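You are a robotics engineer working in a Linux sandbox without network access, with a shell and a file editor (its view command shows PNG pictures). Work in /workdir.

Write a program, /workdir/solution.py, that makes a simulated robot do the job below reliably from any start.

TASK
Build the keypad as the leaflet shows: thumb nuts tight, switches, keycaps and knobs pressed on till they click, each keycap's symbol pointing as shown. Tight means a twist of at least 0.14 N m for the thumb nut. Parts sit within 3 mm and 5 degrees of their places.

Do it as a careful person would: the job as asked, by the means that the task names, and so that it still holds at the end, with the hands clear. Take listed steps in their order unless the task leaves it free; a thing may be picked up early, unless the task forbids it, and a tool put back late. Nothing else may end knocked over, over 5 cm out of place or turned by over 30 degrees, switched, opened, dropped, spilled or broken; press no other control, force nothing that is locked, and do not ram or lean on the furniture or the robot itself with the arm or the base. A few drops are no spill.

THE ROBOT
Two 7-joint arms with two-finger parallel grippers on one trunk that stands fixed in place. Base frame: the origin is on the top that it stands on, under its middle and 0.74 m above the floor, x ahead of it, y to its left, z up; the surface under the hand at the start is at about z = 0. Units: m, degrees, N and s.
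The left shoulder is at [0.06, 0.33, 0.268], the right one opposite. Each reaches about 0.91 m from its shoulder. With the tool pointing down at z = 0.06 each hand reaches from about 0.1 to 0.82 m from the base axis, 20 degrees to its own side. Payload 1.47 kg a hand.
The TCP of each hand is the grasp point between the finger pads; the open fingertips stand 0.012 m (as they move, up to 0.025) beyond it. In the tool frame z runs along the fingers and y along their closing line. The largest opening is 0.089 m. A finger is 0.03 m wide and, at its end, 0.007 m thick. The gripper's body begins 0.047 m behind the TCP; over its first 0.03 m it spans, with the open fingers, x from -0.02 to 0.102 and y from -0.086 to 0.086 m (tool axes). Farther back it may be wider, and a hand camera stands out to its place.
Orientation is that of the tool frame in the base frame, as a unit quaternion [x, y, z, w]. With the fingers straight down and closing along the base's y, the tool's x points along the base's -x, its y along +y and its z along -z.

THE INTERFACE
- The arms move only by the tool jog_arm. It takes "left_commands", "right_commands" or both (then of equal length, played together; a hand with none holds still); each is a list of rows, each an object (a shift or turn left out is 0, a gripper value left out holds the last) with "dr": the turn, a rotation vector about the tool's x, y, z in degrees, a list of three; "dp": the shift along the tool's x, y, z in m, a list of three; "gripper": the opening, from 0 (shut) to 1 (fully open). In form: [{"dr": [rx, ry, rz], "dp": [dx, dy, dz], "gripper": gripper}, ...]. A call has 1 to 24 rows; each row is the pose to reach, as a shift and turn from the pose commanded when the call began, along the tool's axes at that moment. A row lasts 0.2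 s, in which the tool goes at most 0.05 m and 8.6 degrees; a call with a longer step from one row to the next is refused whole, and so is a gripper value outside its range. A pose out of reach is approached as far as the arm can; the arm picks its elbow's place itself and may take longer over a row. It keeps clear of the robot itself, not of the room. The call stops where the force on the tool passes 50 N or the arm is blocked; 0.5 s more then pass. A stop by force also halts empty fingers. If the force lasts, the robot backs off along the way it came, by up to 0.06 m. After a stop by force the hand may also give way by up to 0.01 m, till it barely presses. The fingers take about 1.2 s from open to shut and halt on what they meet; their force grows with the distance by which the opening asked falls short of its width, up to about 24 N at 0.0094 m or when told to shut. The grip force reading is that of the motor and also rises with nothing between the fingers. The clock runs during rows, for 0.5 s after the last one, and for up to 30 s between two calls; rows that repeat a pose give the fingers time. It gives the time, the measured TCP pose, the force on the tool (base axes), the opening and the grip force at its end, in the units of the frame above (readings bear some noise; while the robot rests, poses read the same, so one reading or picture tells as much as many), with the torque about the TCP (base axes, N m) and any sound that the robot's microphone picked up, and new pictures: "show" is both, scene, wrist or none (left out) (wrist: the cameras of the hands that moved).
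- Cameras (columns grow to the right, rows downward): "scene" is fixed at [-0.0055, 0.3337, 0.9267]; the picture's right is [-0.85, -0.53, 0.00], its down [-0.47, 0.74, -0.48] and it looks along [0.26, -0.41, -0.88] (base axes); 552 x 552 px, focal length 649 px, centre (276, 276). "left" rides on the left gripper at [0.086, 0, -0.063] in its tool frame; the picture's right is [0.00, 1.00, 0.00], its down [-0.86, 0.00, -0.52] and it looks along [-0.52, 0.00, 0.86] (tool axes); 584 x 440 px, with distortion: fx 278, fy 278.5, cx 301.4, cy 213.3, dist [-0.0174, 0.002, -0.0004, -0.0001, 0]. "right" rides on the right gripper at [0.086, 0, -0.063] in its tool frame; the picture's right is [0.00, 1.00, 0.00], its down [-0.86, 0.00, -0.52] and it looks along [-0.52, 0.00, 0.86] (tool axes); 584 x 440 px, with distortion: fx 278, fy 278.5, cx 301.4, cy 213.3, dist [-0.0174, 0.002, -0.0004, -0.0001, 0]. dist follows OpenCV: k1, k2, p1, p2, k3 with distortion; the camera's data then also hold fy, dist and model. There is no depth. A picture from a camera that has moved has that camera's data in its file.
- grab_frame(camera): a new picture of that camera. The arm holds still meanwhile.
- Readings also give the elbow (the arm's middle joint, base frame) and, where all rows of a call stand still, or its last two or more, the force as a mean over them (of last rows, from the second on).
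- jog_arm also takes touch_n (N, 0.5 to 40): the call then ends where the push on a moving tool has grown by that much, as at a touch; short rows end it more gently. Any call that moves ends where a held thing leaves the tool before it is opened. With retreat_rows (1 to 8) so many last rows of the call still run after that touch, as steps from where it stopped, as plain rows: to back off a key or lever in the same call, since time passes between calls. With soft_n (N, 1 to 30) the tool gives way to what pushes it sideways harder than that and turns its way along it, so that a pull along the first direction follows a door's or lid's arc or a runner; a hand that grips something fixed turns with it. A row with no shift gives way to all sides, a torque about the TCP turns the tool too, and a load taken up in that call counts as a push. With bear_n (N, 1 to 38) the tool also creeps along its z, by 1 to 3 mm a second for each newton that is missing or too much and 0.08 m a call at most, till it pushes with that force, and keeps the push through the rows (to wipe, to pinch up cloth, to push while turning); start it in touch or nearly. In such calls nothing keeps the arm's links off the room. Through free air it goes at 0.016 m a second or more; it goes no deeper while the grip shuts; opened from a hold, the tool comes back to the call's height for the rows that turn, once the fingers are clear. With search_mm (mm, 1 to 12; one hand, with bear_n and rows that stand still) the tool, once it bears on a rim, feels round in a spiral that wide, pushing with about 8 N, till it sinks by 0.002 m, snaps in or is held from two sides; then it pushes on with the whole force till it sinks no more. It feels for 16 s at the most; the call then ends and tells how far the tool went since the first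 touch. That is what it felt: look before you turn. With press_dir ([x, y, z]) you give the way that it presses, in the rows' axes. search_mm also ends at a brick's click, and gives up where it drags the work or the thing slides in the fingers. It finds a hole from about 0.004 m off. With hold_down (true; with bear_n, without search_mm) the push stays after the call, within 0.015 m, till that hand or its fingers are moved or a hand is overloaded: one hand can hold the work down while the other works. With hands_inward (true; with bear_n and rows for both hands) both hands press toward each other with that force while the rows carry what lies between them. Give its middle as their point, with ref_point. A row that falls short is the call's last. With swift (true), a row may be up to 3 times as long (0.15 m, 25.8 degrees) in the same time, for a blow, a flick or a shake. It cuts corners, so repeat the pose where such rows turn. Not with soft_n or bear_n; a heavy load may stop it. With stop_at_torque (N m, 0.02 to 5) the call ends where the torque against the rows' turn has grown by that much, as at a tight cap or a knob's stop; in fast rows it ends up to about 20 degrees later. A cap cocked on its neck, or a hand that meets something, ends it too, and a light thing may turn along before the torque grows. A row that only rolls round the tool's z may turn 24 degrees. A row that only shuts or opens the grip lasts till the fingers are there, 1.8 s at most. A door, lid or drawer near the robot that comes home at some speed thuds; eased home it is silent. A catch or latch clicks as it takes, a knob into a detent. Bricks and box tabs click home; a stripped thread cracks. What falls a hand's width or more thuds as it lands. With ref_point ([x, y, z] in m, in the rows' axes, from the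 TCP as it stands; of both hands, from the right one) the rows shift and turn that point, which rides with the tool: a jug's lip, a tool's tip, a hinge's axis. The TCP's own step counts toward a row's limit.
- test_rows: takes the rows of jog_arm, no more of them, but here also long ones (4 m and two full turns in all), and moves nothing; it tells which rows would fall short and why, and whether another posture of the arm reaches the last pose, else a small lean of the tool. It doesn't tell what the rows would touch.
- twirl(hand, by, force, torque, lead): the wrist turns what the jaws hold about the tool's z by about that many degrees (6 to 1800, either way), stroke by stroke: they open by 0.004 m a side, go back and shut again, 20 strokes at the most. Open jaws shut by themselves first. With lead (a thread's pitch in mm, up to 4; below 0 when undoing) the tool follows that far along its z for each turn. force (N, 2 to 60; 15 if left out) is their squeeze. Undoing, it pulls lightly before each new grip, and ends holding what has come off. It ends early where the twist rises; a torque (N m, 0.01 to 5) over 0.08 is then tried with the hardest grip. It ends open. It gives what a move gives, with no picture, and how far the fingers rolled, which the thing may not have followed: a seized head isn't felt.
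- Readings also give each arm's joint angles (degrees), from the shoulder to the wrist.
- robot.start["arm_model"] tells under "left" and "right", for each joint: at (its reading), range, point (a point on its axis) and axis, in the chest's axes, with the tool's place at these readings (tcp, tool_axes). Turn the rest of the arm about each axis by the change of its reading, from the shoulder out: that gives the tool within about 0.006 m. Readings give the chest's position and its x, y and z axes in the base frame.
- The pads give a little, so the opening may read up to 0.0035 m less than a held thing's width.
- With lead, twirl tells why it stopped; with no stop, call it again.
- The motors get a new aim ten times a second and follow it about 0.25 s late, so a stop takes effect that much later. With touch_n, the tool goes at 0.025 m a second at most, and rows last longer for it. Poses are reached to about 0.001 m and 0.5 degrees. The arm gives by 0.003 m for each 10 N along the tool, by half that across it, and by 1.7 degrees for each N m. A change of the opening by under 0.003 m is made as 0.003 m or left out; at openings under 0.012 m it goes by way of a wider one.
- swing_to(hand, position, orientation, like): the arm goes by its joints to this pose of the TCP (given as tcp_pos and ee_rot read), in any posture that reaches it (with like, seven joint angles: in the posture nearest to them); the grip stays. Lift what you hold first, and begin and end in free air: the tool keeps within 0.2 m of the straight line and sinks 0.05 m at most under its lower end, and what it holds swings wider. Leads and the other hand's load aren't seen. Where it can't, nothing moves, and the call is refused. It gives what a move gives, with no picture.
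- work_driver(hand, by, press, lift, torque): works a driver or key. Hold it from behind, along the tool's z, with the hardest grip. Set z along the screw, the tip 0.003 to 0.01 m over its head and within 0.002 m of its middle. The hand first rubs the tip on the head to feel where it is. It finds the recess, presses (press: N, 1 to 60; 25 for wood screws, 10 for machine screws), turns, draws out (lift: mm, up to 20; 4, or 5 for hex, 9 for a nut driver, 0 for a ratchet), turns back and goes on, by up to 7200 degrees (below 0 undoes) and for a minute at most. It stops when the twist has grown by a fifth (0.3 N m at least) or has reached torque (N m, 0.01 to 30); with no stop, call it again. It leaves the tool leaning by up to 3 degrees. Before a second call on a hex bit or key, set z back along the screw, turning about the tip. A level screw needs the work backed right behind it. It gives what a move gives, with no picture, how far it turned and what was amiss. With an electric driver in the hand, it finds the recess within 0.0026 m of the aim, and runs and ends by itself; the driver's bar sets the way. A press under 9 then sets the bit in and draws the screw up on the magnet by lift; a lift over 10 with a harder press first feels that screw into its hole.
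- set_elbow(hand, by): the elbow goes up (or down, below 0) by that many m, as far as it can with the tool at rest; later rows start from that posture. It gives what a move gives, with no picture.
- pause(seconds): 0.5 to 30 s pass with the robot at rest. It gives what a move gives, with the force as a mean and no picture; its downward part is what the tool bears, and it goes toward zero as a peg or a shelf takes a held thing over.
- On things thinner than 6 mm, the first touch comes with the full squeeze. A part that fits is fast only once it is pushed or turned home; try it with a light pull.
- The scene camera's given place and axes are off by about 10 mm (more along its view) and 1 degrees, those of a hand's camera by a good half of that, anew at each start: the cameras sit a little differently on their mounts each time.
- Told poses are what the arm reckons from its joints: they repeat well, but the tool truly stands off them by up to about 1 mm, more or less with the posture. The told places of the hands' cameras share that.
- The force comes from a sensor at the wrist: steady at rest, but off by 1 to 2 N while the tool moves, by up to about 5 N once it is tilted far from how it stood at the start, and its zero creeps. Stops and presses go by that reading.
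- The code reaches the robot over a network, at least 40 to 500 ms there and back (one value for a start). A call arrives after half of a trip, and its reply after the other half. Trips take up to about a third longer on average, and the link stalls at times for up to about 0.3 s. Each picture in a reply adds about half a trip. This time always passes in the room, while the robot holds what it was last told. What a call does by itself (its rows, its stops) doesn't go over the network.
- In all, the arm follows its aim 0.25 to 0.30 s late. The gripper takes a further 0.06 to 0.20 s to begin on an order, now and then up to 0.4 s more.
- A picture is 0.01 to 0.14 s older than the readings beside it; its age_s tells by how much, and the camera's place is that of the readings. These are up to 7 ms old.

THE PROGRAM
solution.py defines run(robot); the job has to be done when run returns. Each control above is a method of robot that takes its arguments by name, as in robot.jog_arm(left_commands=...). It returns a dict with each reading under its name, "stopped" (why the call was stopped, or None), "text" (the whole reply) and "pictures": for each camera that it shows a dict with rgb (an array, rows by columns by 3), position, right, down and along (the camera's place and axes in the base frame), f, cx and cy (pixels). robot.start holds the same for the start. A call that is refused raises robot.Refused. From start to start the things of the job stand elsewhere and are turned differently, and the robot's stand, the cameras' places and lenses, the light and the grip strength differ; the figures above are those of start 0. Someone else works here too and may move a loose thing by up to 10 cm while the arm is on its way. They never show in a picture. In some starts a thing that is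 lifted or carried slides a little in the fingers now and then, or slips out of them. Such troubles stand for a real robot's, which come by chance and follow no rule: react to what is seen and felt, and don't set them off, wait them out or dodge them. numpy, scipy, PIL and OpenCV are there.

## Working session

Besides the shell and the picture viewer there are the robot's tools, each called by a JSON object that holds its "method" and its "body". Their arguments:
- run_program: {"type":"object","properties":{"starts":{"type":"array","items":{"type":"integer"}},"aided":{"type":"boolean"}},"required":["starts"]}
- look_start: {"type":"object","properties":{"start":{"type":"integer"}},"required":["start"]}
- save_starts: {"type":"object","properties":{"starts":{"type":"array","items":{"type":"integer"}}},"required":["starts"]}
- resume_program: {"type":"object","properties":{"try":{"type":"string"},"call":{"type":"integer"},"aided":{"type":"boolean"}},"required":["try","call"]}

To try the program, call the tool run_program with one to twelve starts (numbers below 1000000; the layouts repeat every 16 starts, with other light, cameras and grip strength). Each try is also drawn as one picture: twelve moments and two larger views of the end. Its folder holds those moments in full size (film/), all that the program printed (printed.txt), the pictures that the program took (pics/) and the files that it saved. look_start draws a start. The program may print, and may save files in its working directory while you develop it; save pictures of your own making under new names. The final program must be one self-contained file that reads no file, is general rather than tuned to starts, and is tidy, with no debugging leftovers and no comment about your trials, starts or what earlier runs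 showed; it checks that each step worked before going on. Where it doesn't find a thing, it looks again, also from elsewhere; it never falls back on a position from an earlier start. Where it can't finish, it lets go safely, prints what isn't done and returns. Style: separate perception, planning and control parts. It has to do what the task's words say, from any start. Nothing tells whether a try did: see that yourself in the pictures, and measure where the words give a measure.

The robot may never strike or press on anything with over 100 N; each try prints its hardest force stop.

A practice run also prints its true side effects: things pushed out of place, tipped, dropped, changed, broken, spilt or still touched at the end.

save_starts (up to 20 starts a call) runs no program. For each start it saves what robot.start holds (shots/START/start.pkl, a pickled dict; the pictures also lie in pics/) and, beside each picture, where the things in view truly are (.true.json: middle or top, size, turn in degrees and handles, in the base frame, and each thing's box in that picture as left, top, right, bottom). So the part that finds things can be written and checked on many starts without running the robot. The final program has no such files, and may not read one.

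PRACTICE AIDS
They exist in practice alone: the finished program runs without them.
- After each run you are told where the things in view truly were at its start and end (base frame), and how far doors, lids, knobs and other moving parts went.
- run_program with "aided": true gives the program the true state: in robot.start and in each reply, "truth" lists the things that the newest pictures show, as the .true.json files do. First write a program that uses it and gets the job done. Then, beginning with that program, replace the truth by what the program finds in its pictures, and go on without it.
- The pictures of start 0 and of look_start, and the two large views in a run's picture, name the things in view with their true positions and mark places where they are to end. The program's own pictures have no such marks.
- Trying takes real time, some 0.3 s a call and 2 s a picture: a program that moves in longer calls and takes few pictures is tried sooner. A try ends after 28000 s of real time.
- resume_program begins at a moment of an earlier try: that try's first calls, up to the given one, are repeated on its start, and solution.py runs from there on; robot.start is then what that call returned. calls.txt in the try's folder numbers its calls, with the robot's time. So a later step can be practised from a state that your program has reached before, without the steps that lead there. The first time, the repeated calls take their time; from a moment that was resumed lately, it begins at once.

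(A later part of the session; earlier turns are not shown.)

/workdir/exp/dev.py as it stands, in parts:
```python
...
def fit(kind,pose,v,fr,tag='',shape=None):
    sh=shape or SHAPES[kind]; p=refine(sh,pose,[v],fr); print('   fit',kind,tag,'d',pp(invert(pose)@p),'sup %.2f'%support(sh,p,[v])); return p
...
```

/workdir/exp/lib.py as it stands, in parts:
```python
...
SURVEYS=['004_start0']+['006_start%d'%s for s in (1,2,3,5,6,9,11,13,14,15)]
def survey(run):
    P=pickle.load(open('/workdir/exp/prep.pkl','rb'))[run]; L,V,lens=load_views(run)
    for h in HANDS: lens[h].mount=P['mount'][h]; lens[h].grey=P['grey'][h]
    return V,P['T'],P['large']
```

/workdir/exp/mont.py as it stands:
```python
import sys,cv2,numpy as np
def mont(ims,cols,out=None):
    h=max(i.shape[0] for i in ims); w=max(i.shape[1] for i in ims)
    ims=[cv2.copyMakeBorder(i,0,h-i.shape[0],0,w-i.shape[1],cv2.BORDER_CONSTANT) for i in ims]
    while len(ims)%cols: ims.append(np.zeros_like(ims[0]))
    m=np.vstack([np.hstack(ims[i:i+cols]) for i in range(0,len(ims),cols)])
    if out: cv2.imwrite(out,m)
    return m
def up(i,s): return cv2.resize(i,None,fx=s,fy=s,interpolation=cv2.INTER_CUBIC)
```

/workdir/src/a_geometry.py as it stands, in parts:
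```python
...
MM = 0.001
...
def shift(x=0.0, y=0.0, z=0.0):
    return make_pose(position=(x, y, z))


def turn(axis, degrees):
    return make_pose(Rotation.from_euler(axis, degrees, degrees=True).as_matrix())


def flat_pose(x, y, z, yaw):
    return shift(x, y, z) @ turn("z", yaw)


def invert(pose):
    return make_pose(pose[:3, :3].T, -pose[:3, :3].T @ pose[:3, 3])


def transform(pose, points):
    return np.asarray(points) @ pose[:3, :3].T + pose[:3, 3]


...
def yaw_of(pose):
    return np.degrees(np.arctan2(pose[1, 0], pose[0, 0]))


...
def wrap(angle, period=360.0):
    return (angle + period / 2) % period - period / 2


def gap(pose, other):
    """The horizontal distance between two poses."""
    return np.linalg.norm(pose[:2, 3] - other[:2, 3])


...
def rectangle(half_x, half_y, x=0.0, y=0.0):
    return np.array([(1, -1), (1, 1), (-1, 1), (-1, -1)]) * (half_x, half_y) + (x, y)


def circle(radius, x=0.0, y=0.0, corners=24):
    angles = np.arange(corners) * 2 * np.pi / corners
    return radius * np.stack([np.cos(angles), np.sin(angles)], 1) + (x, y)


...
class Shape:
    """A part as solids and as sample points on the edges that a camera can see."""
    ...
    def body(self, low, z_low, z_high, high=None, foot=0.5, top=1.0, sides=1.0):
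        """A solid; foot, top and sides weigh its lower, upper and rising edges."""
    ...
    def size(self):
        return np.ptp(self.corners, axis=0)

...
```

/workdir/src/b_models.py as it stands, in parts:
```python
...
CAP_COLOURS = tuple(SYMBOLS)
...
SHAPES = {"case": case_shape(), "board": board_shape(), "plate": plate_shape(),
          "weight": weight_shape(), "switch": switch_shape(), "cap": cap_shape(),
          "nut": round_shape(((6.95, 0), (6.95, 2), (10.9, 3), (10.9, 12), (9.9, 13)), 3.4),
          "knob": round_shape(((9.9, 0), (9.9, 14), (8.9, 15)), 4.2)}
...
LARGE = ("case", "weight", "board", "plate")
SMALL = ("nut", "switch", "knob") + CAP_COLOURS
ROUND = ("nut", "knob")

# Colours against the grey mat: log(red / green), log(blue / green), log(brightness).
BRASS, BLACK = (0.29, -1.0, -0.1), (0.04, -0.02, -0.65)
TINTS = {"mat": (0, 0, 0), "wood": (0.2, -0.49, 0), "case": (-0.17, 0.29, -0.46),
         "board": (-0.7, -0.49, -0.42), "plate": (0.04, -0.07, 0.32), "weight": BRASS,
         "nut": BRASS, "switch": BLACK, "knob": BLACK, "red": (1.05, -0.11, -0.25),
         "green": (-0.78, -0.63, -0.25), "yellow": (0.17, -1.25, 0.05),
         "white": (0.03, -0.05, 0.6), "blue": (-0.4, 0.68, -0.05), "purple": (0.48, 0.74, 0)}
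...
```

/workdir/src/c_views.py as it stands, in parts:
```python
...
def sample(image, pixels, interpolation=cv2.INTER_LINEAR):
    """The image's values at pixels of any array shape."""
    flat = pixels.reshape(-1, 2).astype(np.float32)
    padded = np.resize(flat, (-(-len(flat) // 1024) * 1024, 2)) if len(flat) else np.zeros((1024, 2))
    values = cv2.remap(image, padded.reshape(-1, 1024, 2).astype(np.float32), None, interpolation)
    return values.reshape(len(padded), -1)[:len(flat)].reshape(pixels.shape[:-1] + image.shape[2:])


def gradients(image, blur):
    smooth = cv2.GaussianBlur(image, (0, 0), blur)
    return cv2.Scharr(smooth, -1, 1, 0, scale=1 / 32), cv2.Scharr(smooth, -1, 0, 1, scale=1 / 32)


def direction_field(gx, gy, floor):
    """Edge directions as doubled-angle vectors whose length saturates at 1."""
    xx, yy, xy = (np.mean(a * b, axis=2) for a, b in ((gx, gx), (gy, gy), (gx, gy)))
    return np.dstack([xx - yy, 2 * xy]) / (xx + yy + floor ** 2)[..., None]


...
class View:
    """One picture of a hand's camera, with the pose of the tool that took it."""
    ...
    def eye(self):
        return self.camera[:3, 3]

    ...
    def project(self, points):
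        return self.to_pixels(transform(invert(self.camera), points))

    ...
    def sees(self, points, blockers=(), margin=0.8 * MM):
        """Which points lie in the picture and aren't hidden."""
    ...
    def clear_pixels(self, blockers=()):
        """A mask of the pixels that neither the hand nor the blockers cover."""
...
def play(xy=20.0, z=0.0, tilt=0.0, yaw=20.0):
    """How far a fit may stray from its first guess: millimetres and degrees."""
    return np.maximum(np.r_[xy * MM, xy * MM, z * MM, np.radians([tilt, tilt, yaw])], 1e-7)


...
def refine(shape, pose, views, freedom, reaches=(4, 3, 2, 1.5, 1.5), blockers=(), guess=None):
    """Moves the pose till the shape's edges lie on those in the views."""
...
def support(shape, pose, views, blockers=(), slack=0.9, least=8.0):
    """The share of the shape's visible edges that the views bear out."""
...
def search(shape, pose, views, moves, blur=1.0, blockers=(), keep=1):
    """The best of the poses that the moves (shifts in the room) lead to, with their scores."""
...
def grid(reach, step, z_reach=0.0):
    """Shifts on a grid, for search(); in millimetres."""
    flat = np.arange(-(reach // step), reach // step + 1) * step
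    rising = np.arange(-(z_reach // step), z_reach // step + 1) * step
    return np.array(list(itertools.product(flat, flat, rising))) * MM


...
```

```bash
cd /workdir && cat > src/d_detection.py <<'EOF'


# ==========================================================================
# Perception: finding the parts on the table
# ==========================================================================

CELL = 0.0015
MAP_X, MAP_Y = np.arange(-0.12, 0.62, CELL), np.arange(-0.55, 0.55, CELL)
MAP_POINTS = np.stack(np.meshgrid(MAP_X, MAP_Y), -1)
MAP_SIZE = MAP_POINTS.shape[:2]


def to_cells(points):
    return (points[..., :2] - MAP_POINTS[0, 0]) / CELL


def to_tints(rgb):
    logs = np.log(rgb + 3)
    return np.stack([logs[..., 0] - logs[..., 1], logs[..., 2] - logs[..., 1], logs.mean(-1)], -1)


def likeness(tints, name):
    """From 0 to 1, how much the tints are like the colour of that name."""
    tint = np.float32(TINTS[name])
    vivid = np.hypot(*tint[:2])
    spread = np.float32([0.08 + 0.12 * vivid, 0.08 + 0.14 * vivid, min(0.17 + vivid, 0.5)])
    offset = tints - tint
    if vivid < 0.1:
        offset[..., 2] *= np.where(offset[..., 2] * tint[2] > 0, 0.3, 1)
    return np.exp(-0.5 * np.sum((offset / spread) ** 2, -1))


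def find_grey(views):
    """The mat's tint in one camera: the commonest nearly neutral colour ahead of the robot."""
    points = np.array(list(itertools.product(np.arange(0.1, 0.42, 0.008),
                                             np.arange(-0.3, 0.3, 0.008), [0])))
    tints = np.vstack([to_tints(sample(view.rgb, view.project(points[view.sees(points)])))
                       for view in views])
    grey = np.zeros(3)
    for radius in (0.25, 0.18, 0.12, 0.08, 0.08):
        grey = np.median(tints[np.linalg.norm(tints[:, :2] - grey[:2], axis=1) < radius], 0)
    return grey


def tint_picture(view):
    """A picture's tints against the mat, with its exposure levelled by the bare table."""
    if view.tints is None:
        tints = to_tints(cv2.GaussianBlur(view.rgb, (0, 0), 0.8)) - np.float32(view.lens.grey)
        few = tints[::6, ::6][view.clear_pixels()[::6, ::6] > 0]
        table = np.maximum(*(likeness(few * (1, 1, 0.25), name) for name in ("mat", "wood"))) > 0.5
        tints[..., 2] -= np.median(few[table, 2]) if table.sum() > 300 else 0
        view.tints = tints
    return view.tints


def fuse(views, z, blockers, measure):
    """Lays the views on the map at a height; gives the mean of a measure and where it is known.

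    The measure takes a view and the pixel of each cell, and returns a stack of maps.
    """
    points = np.dstack([MAP_POINTS[::4, ::4], np.full(MAP_POINTS[::4, ::4].shape[:2], z)])
    coarse = np.float32(to_cells(MAP_POINTS) / 4)
    total, mean = np.zeros(MAP_SIZE, np.float32), 0
    for view in views:
        steepness = (view.eye[2] - z) / np.linalg.norm(points - view.eye, axis=-1)
        layers = np.dstack([view.project(points), np.where(steepness > 0.5, steepness ** 3, 0)])
        layers = cv2.remap(np.float32(layers), coarse, None, cv2.INTER_LINEAR, None,
                           cv2.BORDER_REPLICATE)
        pixels = np.ascontiguousarray(layers[..., :2])
        weight = layers[..., 2] * cv2.remap(view.clear_pixels(blockers), pixels, None,
                                            cv2.INTER_NEAREST)
        mean, total = mean + weight[..., None] * measure(view, pixels), total + weight
    return mean / (total[..., None] + 0.05), total > 0


def colour_measure(*names):
    def measure(view, pixels):
        tints = tint_picture(view)[::2, ::2]
        return np.dstack([cv2.remap(likeness(tints, name), pixels / 2, None, cv2.INTER_LINEAR)
                          for name in names])
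    return measure


def edge_measure(view, pixels):
    flat = cv2.remap(view.lifted, pixels, None, cv2.INTER_LINEAR)
    return direction_field(*gradients(flat, 0.5), 2 * View.EDGE_FLOOR)


def kernel_offsets(reach):
    count = int(reach / CELL) + 1
    return np.stack(np.mgrid[-count:count + 1, -count:count + 1][::-1], -1) * CELL


def correlate(image, kernel):
    return cv2.filter2D(np.ascontiguousarray(image), -1, kernel, borderType=cv2.BORDER_CONSTANT)


def patch_score(colour_map, size, yaw):
    """How well the colour fills a rectangle at each cell, and stays out of its border."""
    offsets = kernel_offsets(np.hypot(*size[:2]) / 2 + 0.012) @ turn("z", yaw)[:2, :2]
    outside = np.max(np.abs(offsets) - np.array(size[:2]) / 2, -1)
    inner, border = outside < -1.5 * MM, (outside > 3 * MM) & (outside < 9 * MM)
    return correlate(colour_map, inner / inner.sum() - 1.2 * border / border.sum())


def rim_score(edge_map, radius, yaw):
    """How well edges run round each cell in a circle (yaw None) or a square."""
    offsets = kernel_offsets(1.5 * radius + 0.003)
    angle, distance = np.arctan2(offsets[..., 1], offsets[..., 0]), np.linalg.norm(offsets, axis=-1)
    normal = angle if yaw is None else angle - wrap(angle - np.radians(yaw), np.pi / 2)
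    near = np.exp(-0.5 * ((distance * np.cos(angle - normal) - radius) / MM) ** 2)
    halves = []
    for start in np.radians(range(0, 360, 90)) + np.radians(yaw or 0):
        half = near * (np.cos(angle - start) > 0)
        halves.append(correlate(edge_map[..., 0], half * np.cos(2 * normal) / half.sum())
                      + correlate(edge_map[..., 1], half * np.sin(2 * normal) / half.sum()))
    return np.min(halves, 0)


def peaks(scores, spacing, count, least):
    """The highest, well parted cells of a stack of maps, as (score, x, y, index of the map)."""
    best, found = np.max(scores, 0), []
    while len(found) < count and best.max() > least:
        row, column = np.unravel_index(best.argmax(), best.shape)
        index = np.argmax([score[row, column] for score in scores])
        found.append((best[row, column], MAP_X[column], MAP_Y[row], index))
        cv2.circle(best, (int(column), int(row)), int(spacing / CELL), 0, -1)
    return found


def best_views(views, shape, pose, count):
    """The views that show the most of a shape, and the largest."""
    corners = transform(pose, shape.corners[::3])
    merits = [view.sees(corners).mean() ** 2 / np.linalg.norm(view.eye - pose[:3, 3]) ** 2
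              for view in views]
    return [views[i] for i in np.argsort(merits)[::-1][:count] if merits[i] > 0.15 * max(merits)]


def silhouette(view, name):
    """A view that shows nothing but where one colour lies."""
    mask = 255 * np.minimum(3 * likeness(tint_picture(view), name), 1)
    return View(dict(view.picture, rgb=mask[..., None].repeat(3, 2)), view.lens, view.tool,
                view.opening)


def stripe_side(pose, views):
    """The case's pose, turned so that the orange stripe is on its front."""
    def redness(side):
        points = transform(side, np.array(list(itertools.product(
            np.arange(-60, 61, 8), [-31], np.arange(3, 18, 1.0)))) * MM)
        values = []
        for view in views:
            if transform(invert(side), view.eye)[1] < -0.06 and view.sees(points).mean() > 0.5:
                tints = sample(tint_picture(view), view.project(points)).reshape(-1, 15, 3)
                values.append(np.median(tints[..., 0], 0).max() - TINTS["case"][0])
        return max(values, default=0.3)
    return max((pose, pose @ turn("z", 180)), key=redness)


def find_large(kind, views, blockers=()):
    """The best match for a large part, lying flat or not, as (support, pose)."""
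    shape, fits, yaws = SHAPES[kind], [(0.0, None)], np.arange(0, 180, 5)
    slab = Shape(4)
    slab.body(rectangle(*shape.size[:2] / 2 / MM), 0, 2, foot=0, sides=0)
    colour_map = fuse(views, 0.014, blockers, colour_measure(kind))[0][..., 0]
    scores = [patch_score(colour_map, shape.size, yaw) for yaw in yaws]
    for _, x, y, index in peaks(scores, 0.4 * shape.size[0], 3, 0.1):
        flat = flat_pose(x, y, 0, yaws[index])
        near = best_views(views, shape, flat, 6)
        guesses = [(flat, play(z=0.3), 0.08)]
        if kind != "case":
            raised = refine(slab, flat @ shift(z=0.012), [silhouette(view, kind) for view in near],
                            play(z=20, tilt=20), (14, 12, 10, 8, 6, 4, 3), blockers)
            raised = raised @ shift(z=0.002 - shape.solids[0].high[0, 2])
            guesses += [(flat_pose(*raised[:3, 3], yaw_of(raised)), play(z=5), 0.05),
                        (raised, play(z=5, tilt=5), 0)]
        for (pose, freedom, bonus), flip in itertools.product(guesses, (0, 180)):
            pose = refine(shape, pose @ turn("z", flip), near, freedom, (6, 5, 4, 3, 2, 1.5, 1.5),
                          blockers)
            fits.append((support(shape, pose, near, blockers) * (1 + bonus), pose))
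        if max(fit[0] for fit in fits) > 0.65:
            break
    return max(fits, key=lambda fit: fit[0])


def fit_upright(kind, guess, views, reach, blockers=()):
    """Fits a small part that stands upright within reach (mm) of a guess: (support, pose)."""
    shape = SHAPES["cap" if kind in CAP_COLOURS else kind]
    guesses = [search(shape, guess @ turn("z", yaw), views, grid(reach, 1), 1.0, blockers)[0]
               for yaw in ([0] if kind in ROUND else range(-45, 45, 15))]
    pose = refine(shape, max(guesses, key=lambda guess: guess[0])[1], views,
                  play(5, 1, 0, 0 if kind in ROUND else 20), (2, 1.5, 1.5), blockers)
    turned = [pose @ turn("z", yaw) for yaw in (range(0, 360, 90) if kind in CAP_COLOURS else [0])]
    return max(((support(SHAPES[kind], pose, views, blockers), pose) for pose in turned),
               key=lambda fit: fit[0])
EOF
cat > exp/t4.py <<'EOF'
from lib import *
for run in [r for r in SURVEYS if r.split('start')[1] in sys.argv[1:]]:
    V,T,P=survey(run); t0=time.process_time()
    B=[(so,p) for k,p in P.items() for so in SHAPES[k].solids]
    maps,_=fuse(V,0.010,B,colour_measure(*SMALL)); E,_=fuse(V,0.0115,B,edge_measure); print(run)
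    yaws=range(0,90,15)
    R={'nut':[rim_score(E,0.0106,None)],'knob':[rim_score(E,0.0097,None)],'switch':[rim_score(E,0.007,y) for y in yaws],'cap':[rim_score(E,0.008,y) for y in yaws]}
    for i,k in enumerate(SMALL):
        o=''; C=cv2.GaussianBlur(maps[...,i],(0,0),2.5); sc=[np.maximum(r,0)*np.sqrt(C) for r in R.get(k,R['cap'])]
        for s0,x,y,j in peaks(sc,0.012,{'switch':12,'knob':6,'nut':5}.get(k,3),0.02):
            N=best_views(V,SHAPES[k],flat_pose(x,y,0,0),4); s,p=fit_upright(k,flat_pose(x,y,0,yaws[j]),N,2,B)
            t=min(T,key=lambda t:np.hypot(*(p[:2,3]-t['centre'][:2]))); d=np.hypot(*(p[:2,3]-t['centre'][:2]))
            tag=(('*' if t['kind']==k else t['kind'][:2])+f"{d*1e3:.1f}"+(f"/{wrap(yaw_of(p)-t['yaw'],90 if k=='switch' else 360):.0f}" if k not in ROUND and t['kind']==k else '')) if d<0.008 else f'({x*100:.0f},{y*100:.0f})'
            o+=f' {s0*100:.0f}:{s*100:.0f}{tag}'
        print('  ',k,o)
    print('%.1f'%(time.process_time()-t0))
EOF
cd exp && (python3 t4.py 0 1 2  > /tmp/a.txt & python3 t4.py 9 13 15 > /tmp/b.txt; wait; cat /tmp/a.txt /tmp/b.txt)
```

```text
004_start0
   nut  64:68*0.5 38:65*1.5 34:23ye1.8 27:34(57,-28) 20:24(60,3)
   switch  27:71*0.6/-1 26:63*0.6/1 24:55*0.5/2 23:66*0.4/1 23:47*0.2/-6 23:24(46,-21) 22:65*0.3/-1 21:24(28,-26) 20:23(26,21) 18:24(26,20) 16:15(55,-24) 15:18(59,-1)
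   knob  49:66(28,-26) 43:73(26,21) 38:31sw2.3 34:39sw4.6 33:26(55,-24) 31:34sw2.7
   red  30:67*0.3/1 9:16(61,-0) 7:23(60,-16)
   green  22:47*1.6/-1 16:16(61,-19) 11:27(61,5)
   yellow  54:66*0.3/2 24:14nu1.7 16:18nu1.9
   white  48:63*0.9/2 22:33(11,34) 18:26(11,32)
   blue  37:55*1.2/-3 5:17(59,-1) 5:25(24,47)
   purple  34:66(35,-16) 18:32(55,-20) 5:21(57,-2)
6.7
006_start1
   nut  67:62*0.4 57:57*1.1 35:45ye2.7 9:23(58,-18) 7:28(60,-17)
   switch  18:52*0.4/-0 18:60*0.7/0 17:58*0.9/-1 15:22(25,-3) 15:50*0.6/1 14:55*0.3/-2 14:21(31,-19) 14:58*0.4/0 11:20(55,-15) 10:18(60,-17) 9:27wh0.8 9:20(57,6)
   knob  37:66(25,-4) 36:57(31,-19) 25:34sw3.2 24:36sw3.3 24:33sw2.2 21:21(55,-15)
   red  19:50*0.8/-179 4:21(60,-3) 3:20(9,-18)
   green  23:53*0.0/1 10:26(31,38) 10:26(31,39)
   yellow  54:62*0.1/1 25:18nu2.4 21:19nu0.5
   white  54:64*0.2/1 18:28(10,29) 18:25(11,31)
   blue  27:58(24,-23) 9:28(55,-8) 3:23(59,10)
   purple  30:65(25,-13) 10:24(55,-11) 3:23(57,8)
6.7
006_start2
   nut  71:68*0.7 42:64*0.6 31:26ye2.3 20:32(58,-22) 10:22(58,-4)
   switch  26:61*0.8/-0 25:61*0.5/-1 25:62*0.1/1 24:56*0.7/-2 23:56*0.6/2 23:64*0.2/2 22:21(21,-8) 17:21(35,-17) 15:24(55,-18) 12:33wh0.9 11:23(35,4) 9:25(58,5)
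   knob  56:71(35,-17) 45:71(21,-8) 33:26sw1.6 32:32sw2.9 30:37sw4.9 30:33sw0.5
   red  27:67*0.7/1 9:24(61,-7) 4:21(59,-7)
   green  32:64*0.5/1 11:21(31,31) 11:25(31,38)
   yellow  45:58*1.0/-1 23:19nu0.9 16:24nu1.4
   white  42:67*0.7/-0 20:25(11,35) 18:28(10,29)
   blue  30:55(20,14) 13:35(55,-11) 5:19(25,47)
   purple  36:66(31,-25) 19:36(55,-14) 6:26(59,5)
6.6
006_start9
   nut  58:56*1.0 54:61*0.6 33:29ye1.5 11:20(58,21) 11:35(58,24)
   switch  34:64*1.7/-0 27:65*1.8/0 25:69*1.9/-1 25:56*2.3/-0 23:36(60,23) 23:34(31,29) 22:63*1.3/-0 21:18(26,31) 21:19(26,29) 20:29(58,24) 19:54*2.5/-2 18:33(36,36)
   knob  48:45sw6.0 41:74(26,31) 39:34sw5.6 34:43sw6.4 33:28sw5.6 26:67(8,4)
   red  26:60*1.4/-0 5:35(61,-53) 5:18(59,16)
   green  24:51*0.5/-4 10:20(31,52) 7:19(31,54)
   yellow  48:64*0.7/-1 21:13nu2.4 19:18nu2.7
   white  45:79*0.6/0 19:27(12,34) 18:20(55,-51)
   blue  33:59(49,17) 8:30(55,7) 7:22(60,30)
   purple  36:57(33,-5) 10:20(59,27) 8:25(33,-6)
6.7
006_start13
   nut  68:73*1.4 46:70*1.5 10:24(48,-12) 8:27(53,20) 7:22(-9,0)
   switch  26:63*0.6/0 24:61*0.5/2 23:60*0.6/3 21:62*1.2/-1 20:17(22,23) 19:65*0.7/2 17:23(23,21) 16:55*0.7/-0 16:24(34,-27) 14:20(18,11) 11:24(27,19) 9:23(39,-54)
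   knob  52:69(34,-26) 39:78(22,23) 36:38sw3.8 33:30sw3.4 30:40sw3.1 24:32sw4.1
   red  27:71*0.3/1 7:31(52,18) 5:21(55,22)
   green  26:64*1.4/0 11:26(26,45) 10:20(25,40)
   yellow  22:22nu2.2 17:20nu1.7 6:23(53,19)
   white  38:68*1.3/3 21:35(11,34) 18:34(12,-32)
   blue  30:66*0.6/1 7:27(49,17) 7:17(27,14)
   purple  35:67*1.5/-1 7:28(50,17) 7:24(46,-4)
6.8
006_start15
   nut  69:59*0.8 69:61*0.5 35:28ye0.9 14:22(58,-11) 9:23(58,2)
   switch  28:69*0.7/1 26:68*1.0/0 26:65*0.6/1 23:68*0.4/-0 21:66*0.3/-2 21:18kn2.8 20:23kn3.1 19:65*0.9/2 12:34wh1.5 9:24(59,16) 9:27(58,15) 9:17(60,-6)
   knob  49:74*0.2 42:80*0.7 33:28sw1.2 30:31sw3.0 30:37sw2.8 29:25sw3.3
   red  35:68*0.8/0 5:40(60,-52) 5:23(61,2)
   green  33:73*0.2/-0 15:24(31,42) 9:22(30,45)
   yellow  46:76*0.3/-1 28:13nu0.9 26:17nu1.3
   white  50:75*0.2/-2 20:31(11,34) 18:65re0.8
   blue  37:68*1.0/1 6:27(55,-1) 5:28(56,-2)
   purple  32:74*0.6/-1 10:29(55,-4) 6:29(56,-5)
6.7
```

```bash
cd /workdir && cat >> src/d_detection.py <<'EOF'


def rim_scores(edge_map):
    """For each kind of small part, its rim's score maps and the yaws that they stand for."""
    yaws = range(0, 90, 15)
    caps = [rim_score(edge_map, 0.008, yaw) for yaw in yaws], yaws
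    return {"nut": ([rim_score(edge_map, 0.0106, None)], [0]),
            "knob": ([rim_score(edge_map, 0.0097, None)], [0]),
            "switch": ([rim_score(edge_map, 0.007, yaw) for yaw in yaws], yaws),
            **{colour: caps for colour in CAP_COLOURS}}


def find_small(views, blockers):
    """The small parts that stand upright on the table, as (kind, pose)."""
    colours = fuse(views, 0.010, blockers, colour_measure(*SMALL))[0]
    rims = rim_scores(fuse(views, 0.0115, blockers, edge_measure)[0])
    fits = []
    for layer, kind in enumerate(SMALL):
        colour = np.sqrt(cv2.GaussianBlur(colours[..., layer], (0, 0), 2.5))
        scores, yaws = rims[kind]
        for score, x, y, index in peaks([rim * colour for rim in scores], 0.012,
                                        2 + 2 * COUNTS[kind], 0.06):
            guess = flat_pose(x, y, 0, yaws[index])
            near = best_views(views, SHAPES[kind], guess, 4)
            quality, pose = fit_upright(kind, guess, near, 2, blockers)
            if quality > 0.42:
                fits.append((quality ** 2 * np.sqrt(score), kind, pose))
    found = []
    for _, kind, pose in sorted(fits, key=lambda fit: -fit[0]):
        room = sum(other == kind for other, _ in found) < COUNTS[kind]
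        if room and all(gap(pose, other) > 0.013 for _, other in found):
            found.append((kind, pose))
    return found


def fit_tumbled(kind, middle, views, reach, blockers=()):
    """Fits a small part that lies any way up with its middle near a point: (support, pose)."""
    shape = SHAPES["cap" if kind in CAP_COLOURS else kind]
    guesses = []
    for tilt in RESTING_TILTS.get(kind, RESTING_TILTS["cap"]):
        level = tilt in (0, 180)
        for yaw in range(0, 360 if not level else 1 if kind in ROUND else 90, 15):
            pose = flat_pose(*middle, yaw) @ turn("x", tilt) @ invert(shape.middle)
            guesses += search(shape, pose, views, grid(reach, reach / 3, reach), 1.5, blockers)
    fits = []
    for _, pose in sorted(guesses, key=lambda guess: -guess[0])[:12]:
        pose = refine(shape, pose, views, play(5, 5, 10, 15), (4, 3, 2, 1.5, 1.5), blockers)
        fits.append((support(shape, pose, views, blockers), pose))
    return max(fits, key=lambda fit: fit[0])


def find_fallen(kind, views, blockers, avoid):
    """Places where a small part may lie in any way and on anything, the likeliest first."""
    fits = []
    for z in (0.009, 0.022, 0.035, 0.046):
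        colour = fuse(views, z, blockers if z < 0.02 else (), colour_measure(kind))[0][..., 0]
        rims = rim_scores(fuse(views, z + 0.003, (), edge_measure)[0])
        rim = np.max([score for name in ("nut", "knob", "switch") for score in rims[name][0]], 0)
        score = patch_score(colour, (0.016, 0.016), 0) * np.maximum(rim, 0)
        for point in avoid:
            score[np.linalg.norm(MAP_POINTS - point[:2], axis=-1) < 0.012] = 0
        fits += [(merit, np.array([x, y, z])) for merit, x, y, _ in peaks([score], 0.02, 5, 0.01)]
    found = []
    for _, middle in sorted(fits, key=lambda fit: -fit[0])[:8]:
        near = best_views(views, SHAPES[kind], shift(*middle), 3)
        found.append(fit_tumbled(kind, middle, near, 4.5, blockers))
    return sorted(found, key=lambda fit: -fit[0])


def table_measure(view, pixels):
    """Where a view shows the mat or bare wood, and where the mat alone."""
    tints, wood = tint_picture(view), np.float32(TINTS["wood"][:2])
    woodiness = np.clip(tints[..., :2] @ wood / (wood @ wood), 0, 1.15)
    table = ((np.linalg.norm(tints[..., :2] - woodiness[..., None] * wood, axis=-1) < 0.12)
             & (tints[..., 2] > -0.6) & (tints[..., 2] < 0.25 + 0.5 * woodiness))
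    return cv2.remap(np.float32(np.dstack([table, table & (woodiness < 0.25)])), pixels, None,
                     cv2.INTER_LINEAR)


def find_clutter(views, blockers):
    """A map of how high unknown things may stand, and one of where the table is seen bare."""
    def disc(diameter):
        return cv2.getStructuringElement(cv2.MORPH_ELLIPSE, (int(diameter / CELL) | 1,) * 2)

    shares, seen = fuse(views, 0, blockers, table_measure)
    mat = cv2.morphologyEx(np.uint8(shares[..., 1] > 0.5), cv2.MORPH_OPEN, disc(0.012))
    on_mat = cv2.morphologyEx(mat, cv2.MORPH_CLOSE, disc(0.04)) > 0
    bare = np.where(on_mat, shares[..., 1], shares[..., 0]) > 0.45
    covered = np.zeros(MAP_SIZE, np.uint8)
    for solid, pose in blockers:
        cv2.fillConvexPoly(covered, footprint(solid, pose), 1)
    clutter = np.uint8(~bare & ~(cv2.dilate(covered, disc(0.012)) > 0))
    clutter = cv2.morphologyEx(clutter, cv2.MORPH_OPEN, disc(0.006))
    clutter = cv2.morphologyEx(clutter, cv2.MORPH_CLOSE, disc(0.02))
    depth = cv2.distanceTransform(clutter, cv2.DIST_L2, 5) * CELL
    return clutter * np.minimum(0.012 + 2 * depth, 0.25), seen & (clutter == 0)


def footprint(solid, pose):
    return cv2.convexHull(np.int32(np.round(to_cells(transform(pose, solid.corners)))))
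EOF
python3 - <<'EOF'
s=open('/workdir/src/b_models.py').read()
s=s.replace('''ROUND = ("nut", "knob")
''','''ROUND = ("nut", "knob")
COUNTS = {kind: 1 for kind in LARGE + CAP_COLOURS} | {"nut": 2, "switch": 6, "knob": 2}
RESTING_TILTS = {"nut": (0, 35, 90, 180), "knob": (0, 35, 90, 180),
                 "switch": (0, 30, 74, 102, 144), "cap": (0, 30, 90, 102, 180)}
''')
open('/workdir/src/b_models.py','w').write(s)
EOF
cat > exp/t5.py <<'EOF'
from lib import *
ims=[]
for run in [r for r in SURVEYS if r.split('start')[1] in sys.argv[1:]]:
    V,T,P=survey(run); t0=time.process_time()
    B=[(so,p) for k,p in P.items() for so in SHAPES[k].solids]
    F=find_small(V,B); B+=[(so,p) for k,p in F for so in SHAPES[k].solids]
    H,bare=find_clutter(V,B); print(run,len(F),sorted(k for k,p in F),time.process_time()-t0)
    rgb=fuse(V,0,(),lambda v,px: cv2.remap(v.lifted,px,None,cv2.INTER_LINEAR))[0][...,::-1].astype(np.uint8).copy()
    for lvl,c in ((0.001,(0,0,255)),(0.06,(255,0,255))): cv2.drawContours(rgb,cv2.findContours(np.uint8(H>lvl),cv2.RETR_LIST,cv2.CHAIN_APPROX_SIMPLE)[0],-1,c,1)
    for so,p in B: cv2.polylines(rgb,[footprint(so,p)],True,(0,255,255))
    ims.append(rgb[::-1])
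mont(ims,4,'/workdir/v/a.png')
EOF
cd exp && python3 t5.py 0 1 5 6 9 11 13 14
```

```text
004_start0 16 ['blue', 'green', 'knob', 'knob', 'nut', 'nut', 'purple', 'red', 'switch', 'switch', 'switch', 'switch', 'switch', 'switch', 'white', 'yellow'] 7.450474696
006_start1 16 ['blue', 'green', 'knob', 'knob', 'nut', 'nut', 'purple', 'red', 'switch', 'switch', 'switch', 'switch', 'switch', 'switch', 'white', 'yellow'] 7.194436236
006_start5 16 ['blue', 'green', 'knob', 'knob', 'nut', 'nut', 'purple', 'red', 'switch', 'switch', 'switch', 'switch', 'switch', 'switch', 'white', 'yellow'] 7.674068596999998
006_start6 16 ['blue', 'green', 'knob', 'knob', 'nut', 'nut', 'purple', 'red', 'switch', 'switch', 'switch', 'switch', 'switch', 'switch', 'white', 'yellow'] 7.646010682
006_start9 16 ['blue', 'green', 'knob', 'knob', 'nut', 'nut', 'purple', 'red', 'switch', 'switch', 'switch', 'switch', 'switch', 'switch', 'white', 'yellow'] 7.427700954000002
006_start11 16 ['blue', 'green', 'knob', 'knob', 'nut', 'nut', 'purple', 'red', 'switch', 'switch', 'switch', 'switch', 'switch', 'switch', 'white', 'yellow'] 7.729597300000002
006_start13 15 ['blue', 'green', 'knob', 'knob', 'nut', 'nut', 'purple', 'red', 'switch', 'switch', 'switch', 'switch', 'switch', 'switch', 'white'] 7.878718796000001
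006_start14 16 ['blue', 'green', 'knob', 'knob', 'nut', 'nut', 'purple', 'red', 'switch', 'switch', 'switch', 'switch', 'switch', 'switch', 'white', 'yellow'] 7.4013547889999955
```

View /workdir/v/a.png

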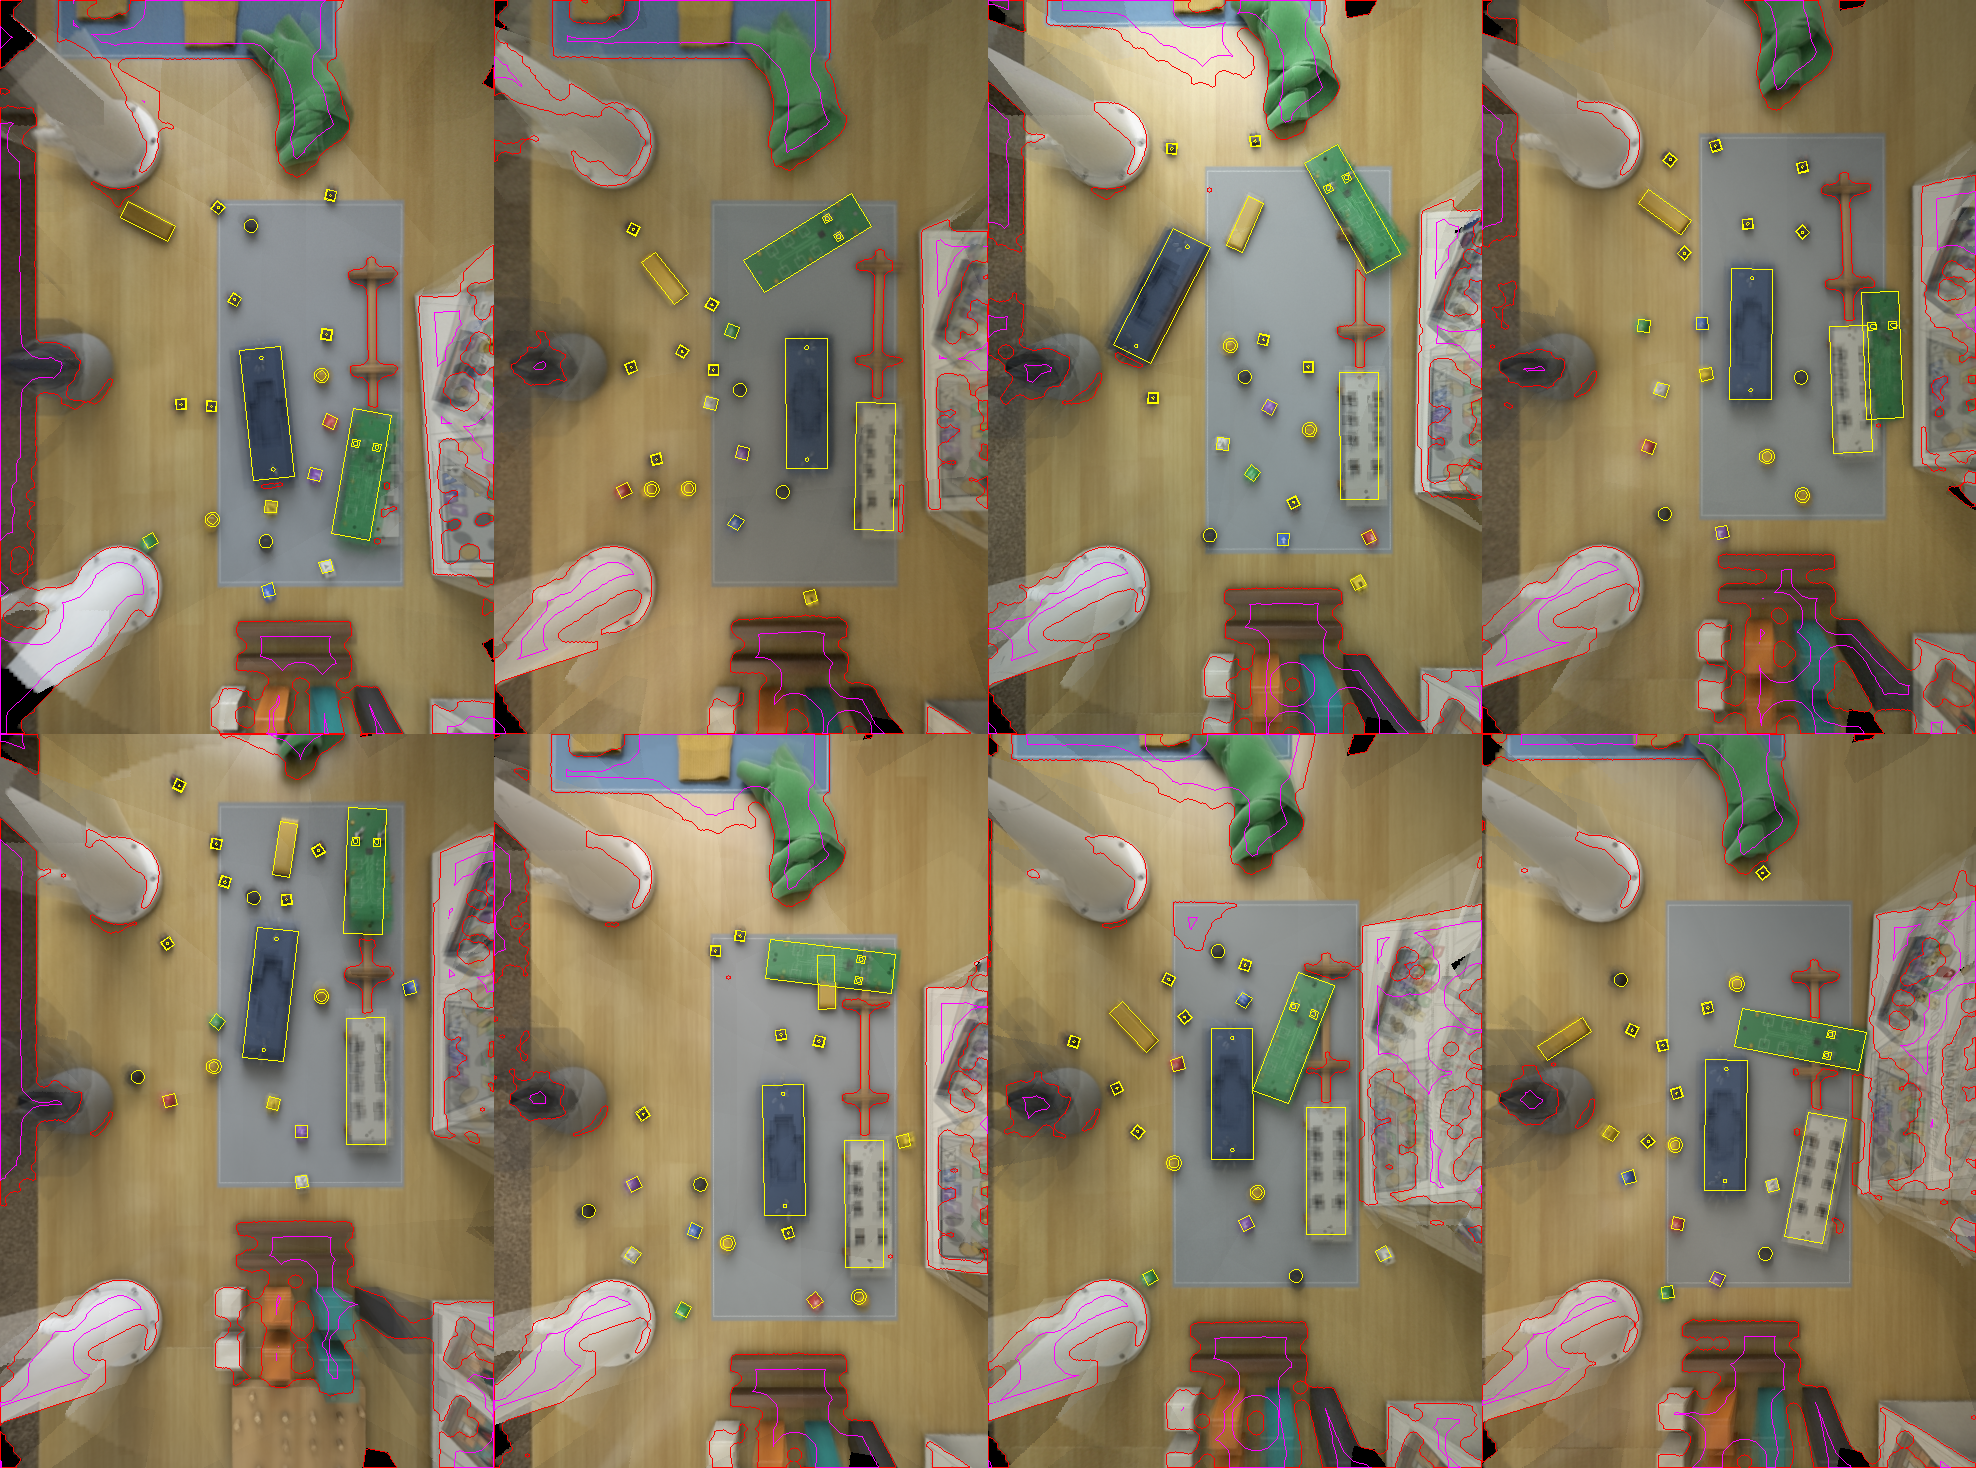

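```bash
cd /workdir && python3 - <<'EOF'
s=open('/workdir/src/d_detection.py').read()
a=s.index('def table_measure')
s=s[:a]+'''def table_measure(view, pixels):
    """Where a view shows the mat or bare wood, and where the mat alone."""
    tints, wood = tint_picture(view), np.float32(TINTS["wood"][:2])
    woodiness = np.clip(tints[..., :2] @ wood / (wood @ wood), 0, 1.15)
    table = ((np.linalg.norm(tints[..., :2] - woodiness[..., None] * wood, axis=-1) < 0.12)
             & (tints[..., 2] > -0.6) & (tints[..., 2] < 0.25 + 0.5 * woodiness))
    printed = cv2.morphologyEx(tints[..., 2], cv2.MORPH_BLACKHAT, np.ones((9, 9))) > 0.18
    table &= (cv2.dilate(np.uint8(printed), np.ones((13, 13))) == 0) | (woodiness > 0.6)
    return cv2.remap(np.float32(np.dstack([table, table & (woodiness < 0.25)])), pixels, None,
                     cv2.INTER_LINEAR)


def disc(diameter):
    return cv2.getStructuringElement(cv2.MORPH_ELLIPSE, (int(diameter / CELL) | 1,) * 2)


def footprint(solid, pose):
    return cv2.convexHull(np.int32(np.round(to_cells(transform(pose, solid.corners)))))


def find_clutter(views, blockers):
    """A map of how high unknown things may stand: no steeper than a heap on what they cover."""
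    shares = fuse(views, 0, blockers, table_measure)[0]
    mat = cv2.morphologyEx(np.uint8(shares[..., 1] > 0.5), cv2.MORPH_OPEN, disc(0.012))
    on_mat = cv2.morphologyEx(mat, cv2.MORPH_CLOSE, disc(0.04)) > 0
    covered = np.zeros(MAP_SIZE, np.uint8)
    for solid, pose in blockers:
        cv2.fillConvexPoly(covered, footprint(solid, pose), 1)
    bare = (np.where(on_mat, shares[..., 1], shares[..., 0]) > 0.55) | cv2.dilate(covered, disc(0.025))
    bare = cv2.morphologyEx(bare, cv2.MORPH_CLOSE, disc(0.008))
    bare = cv2.morphologyEx(bare, cv2.MORPH_OPEN, disc(0.02))
    _, labels, sizes, _ = cv2.connectedComponentsWithStats(bare)
    clutter = np.uint8(labels != 1 + sizes[1:, cv2.CC_STAT_AREA].argmax())
    depth = cv2.distanceTransform(clutter, cv2.DIST_L2, 5) * CELL
    return clutter * np.minimum(0.008 + 1.8 * depth, 0.25)
'''
open('/workdir/src/d_detection.py','w').write(s)
s=open('exp/t5.py').read().replace("H,bare=find","H=find")
open('exp/t5.py','w').write(s)
EOF
cd exp && python3 t5.py 0 2 3 6 9 15 13 14 | cut -c1-20
```

```text
004_start0 16 ['blue
006_start2 16 ['blue
006_start3 15 ['gree
006_start6 16 ['blue
006_start9 16 ['blue
006_start13 15 ['blu
006_start14 16 ['blu
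006_start15 16 ['blu
```

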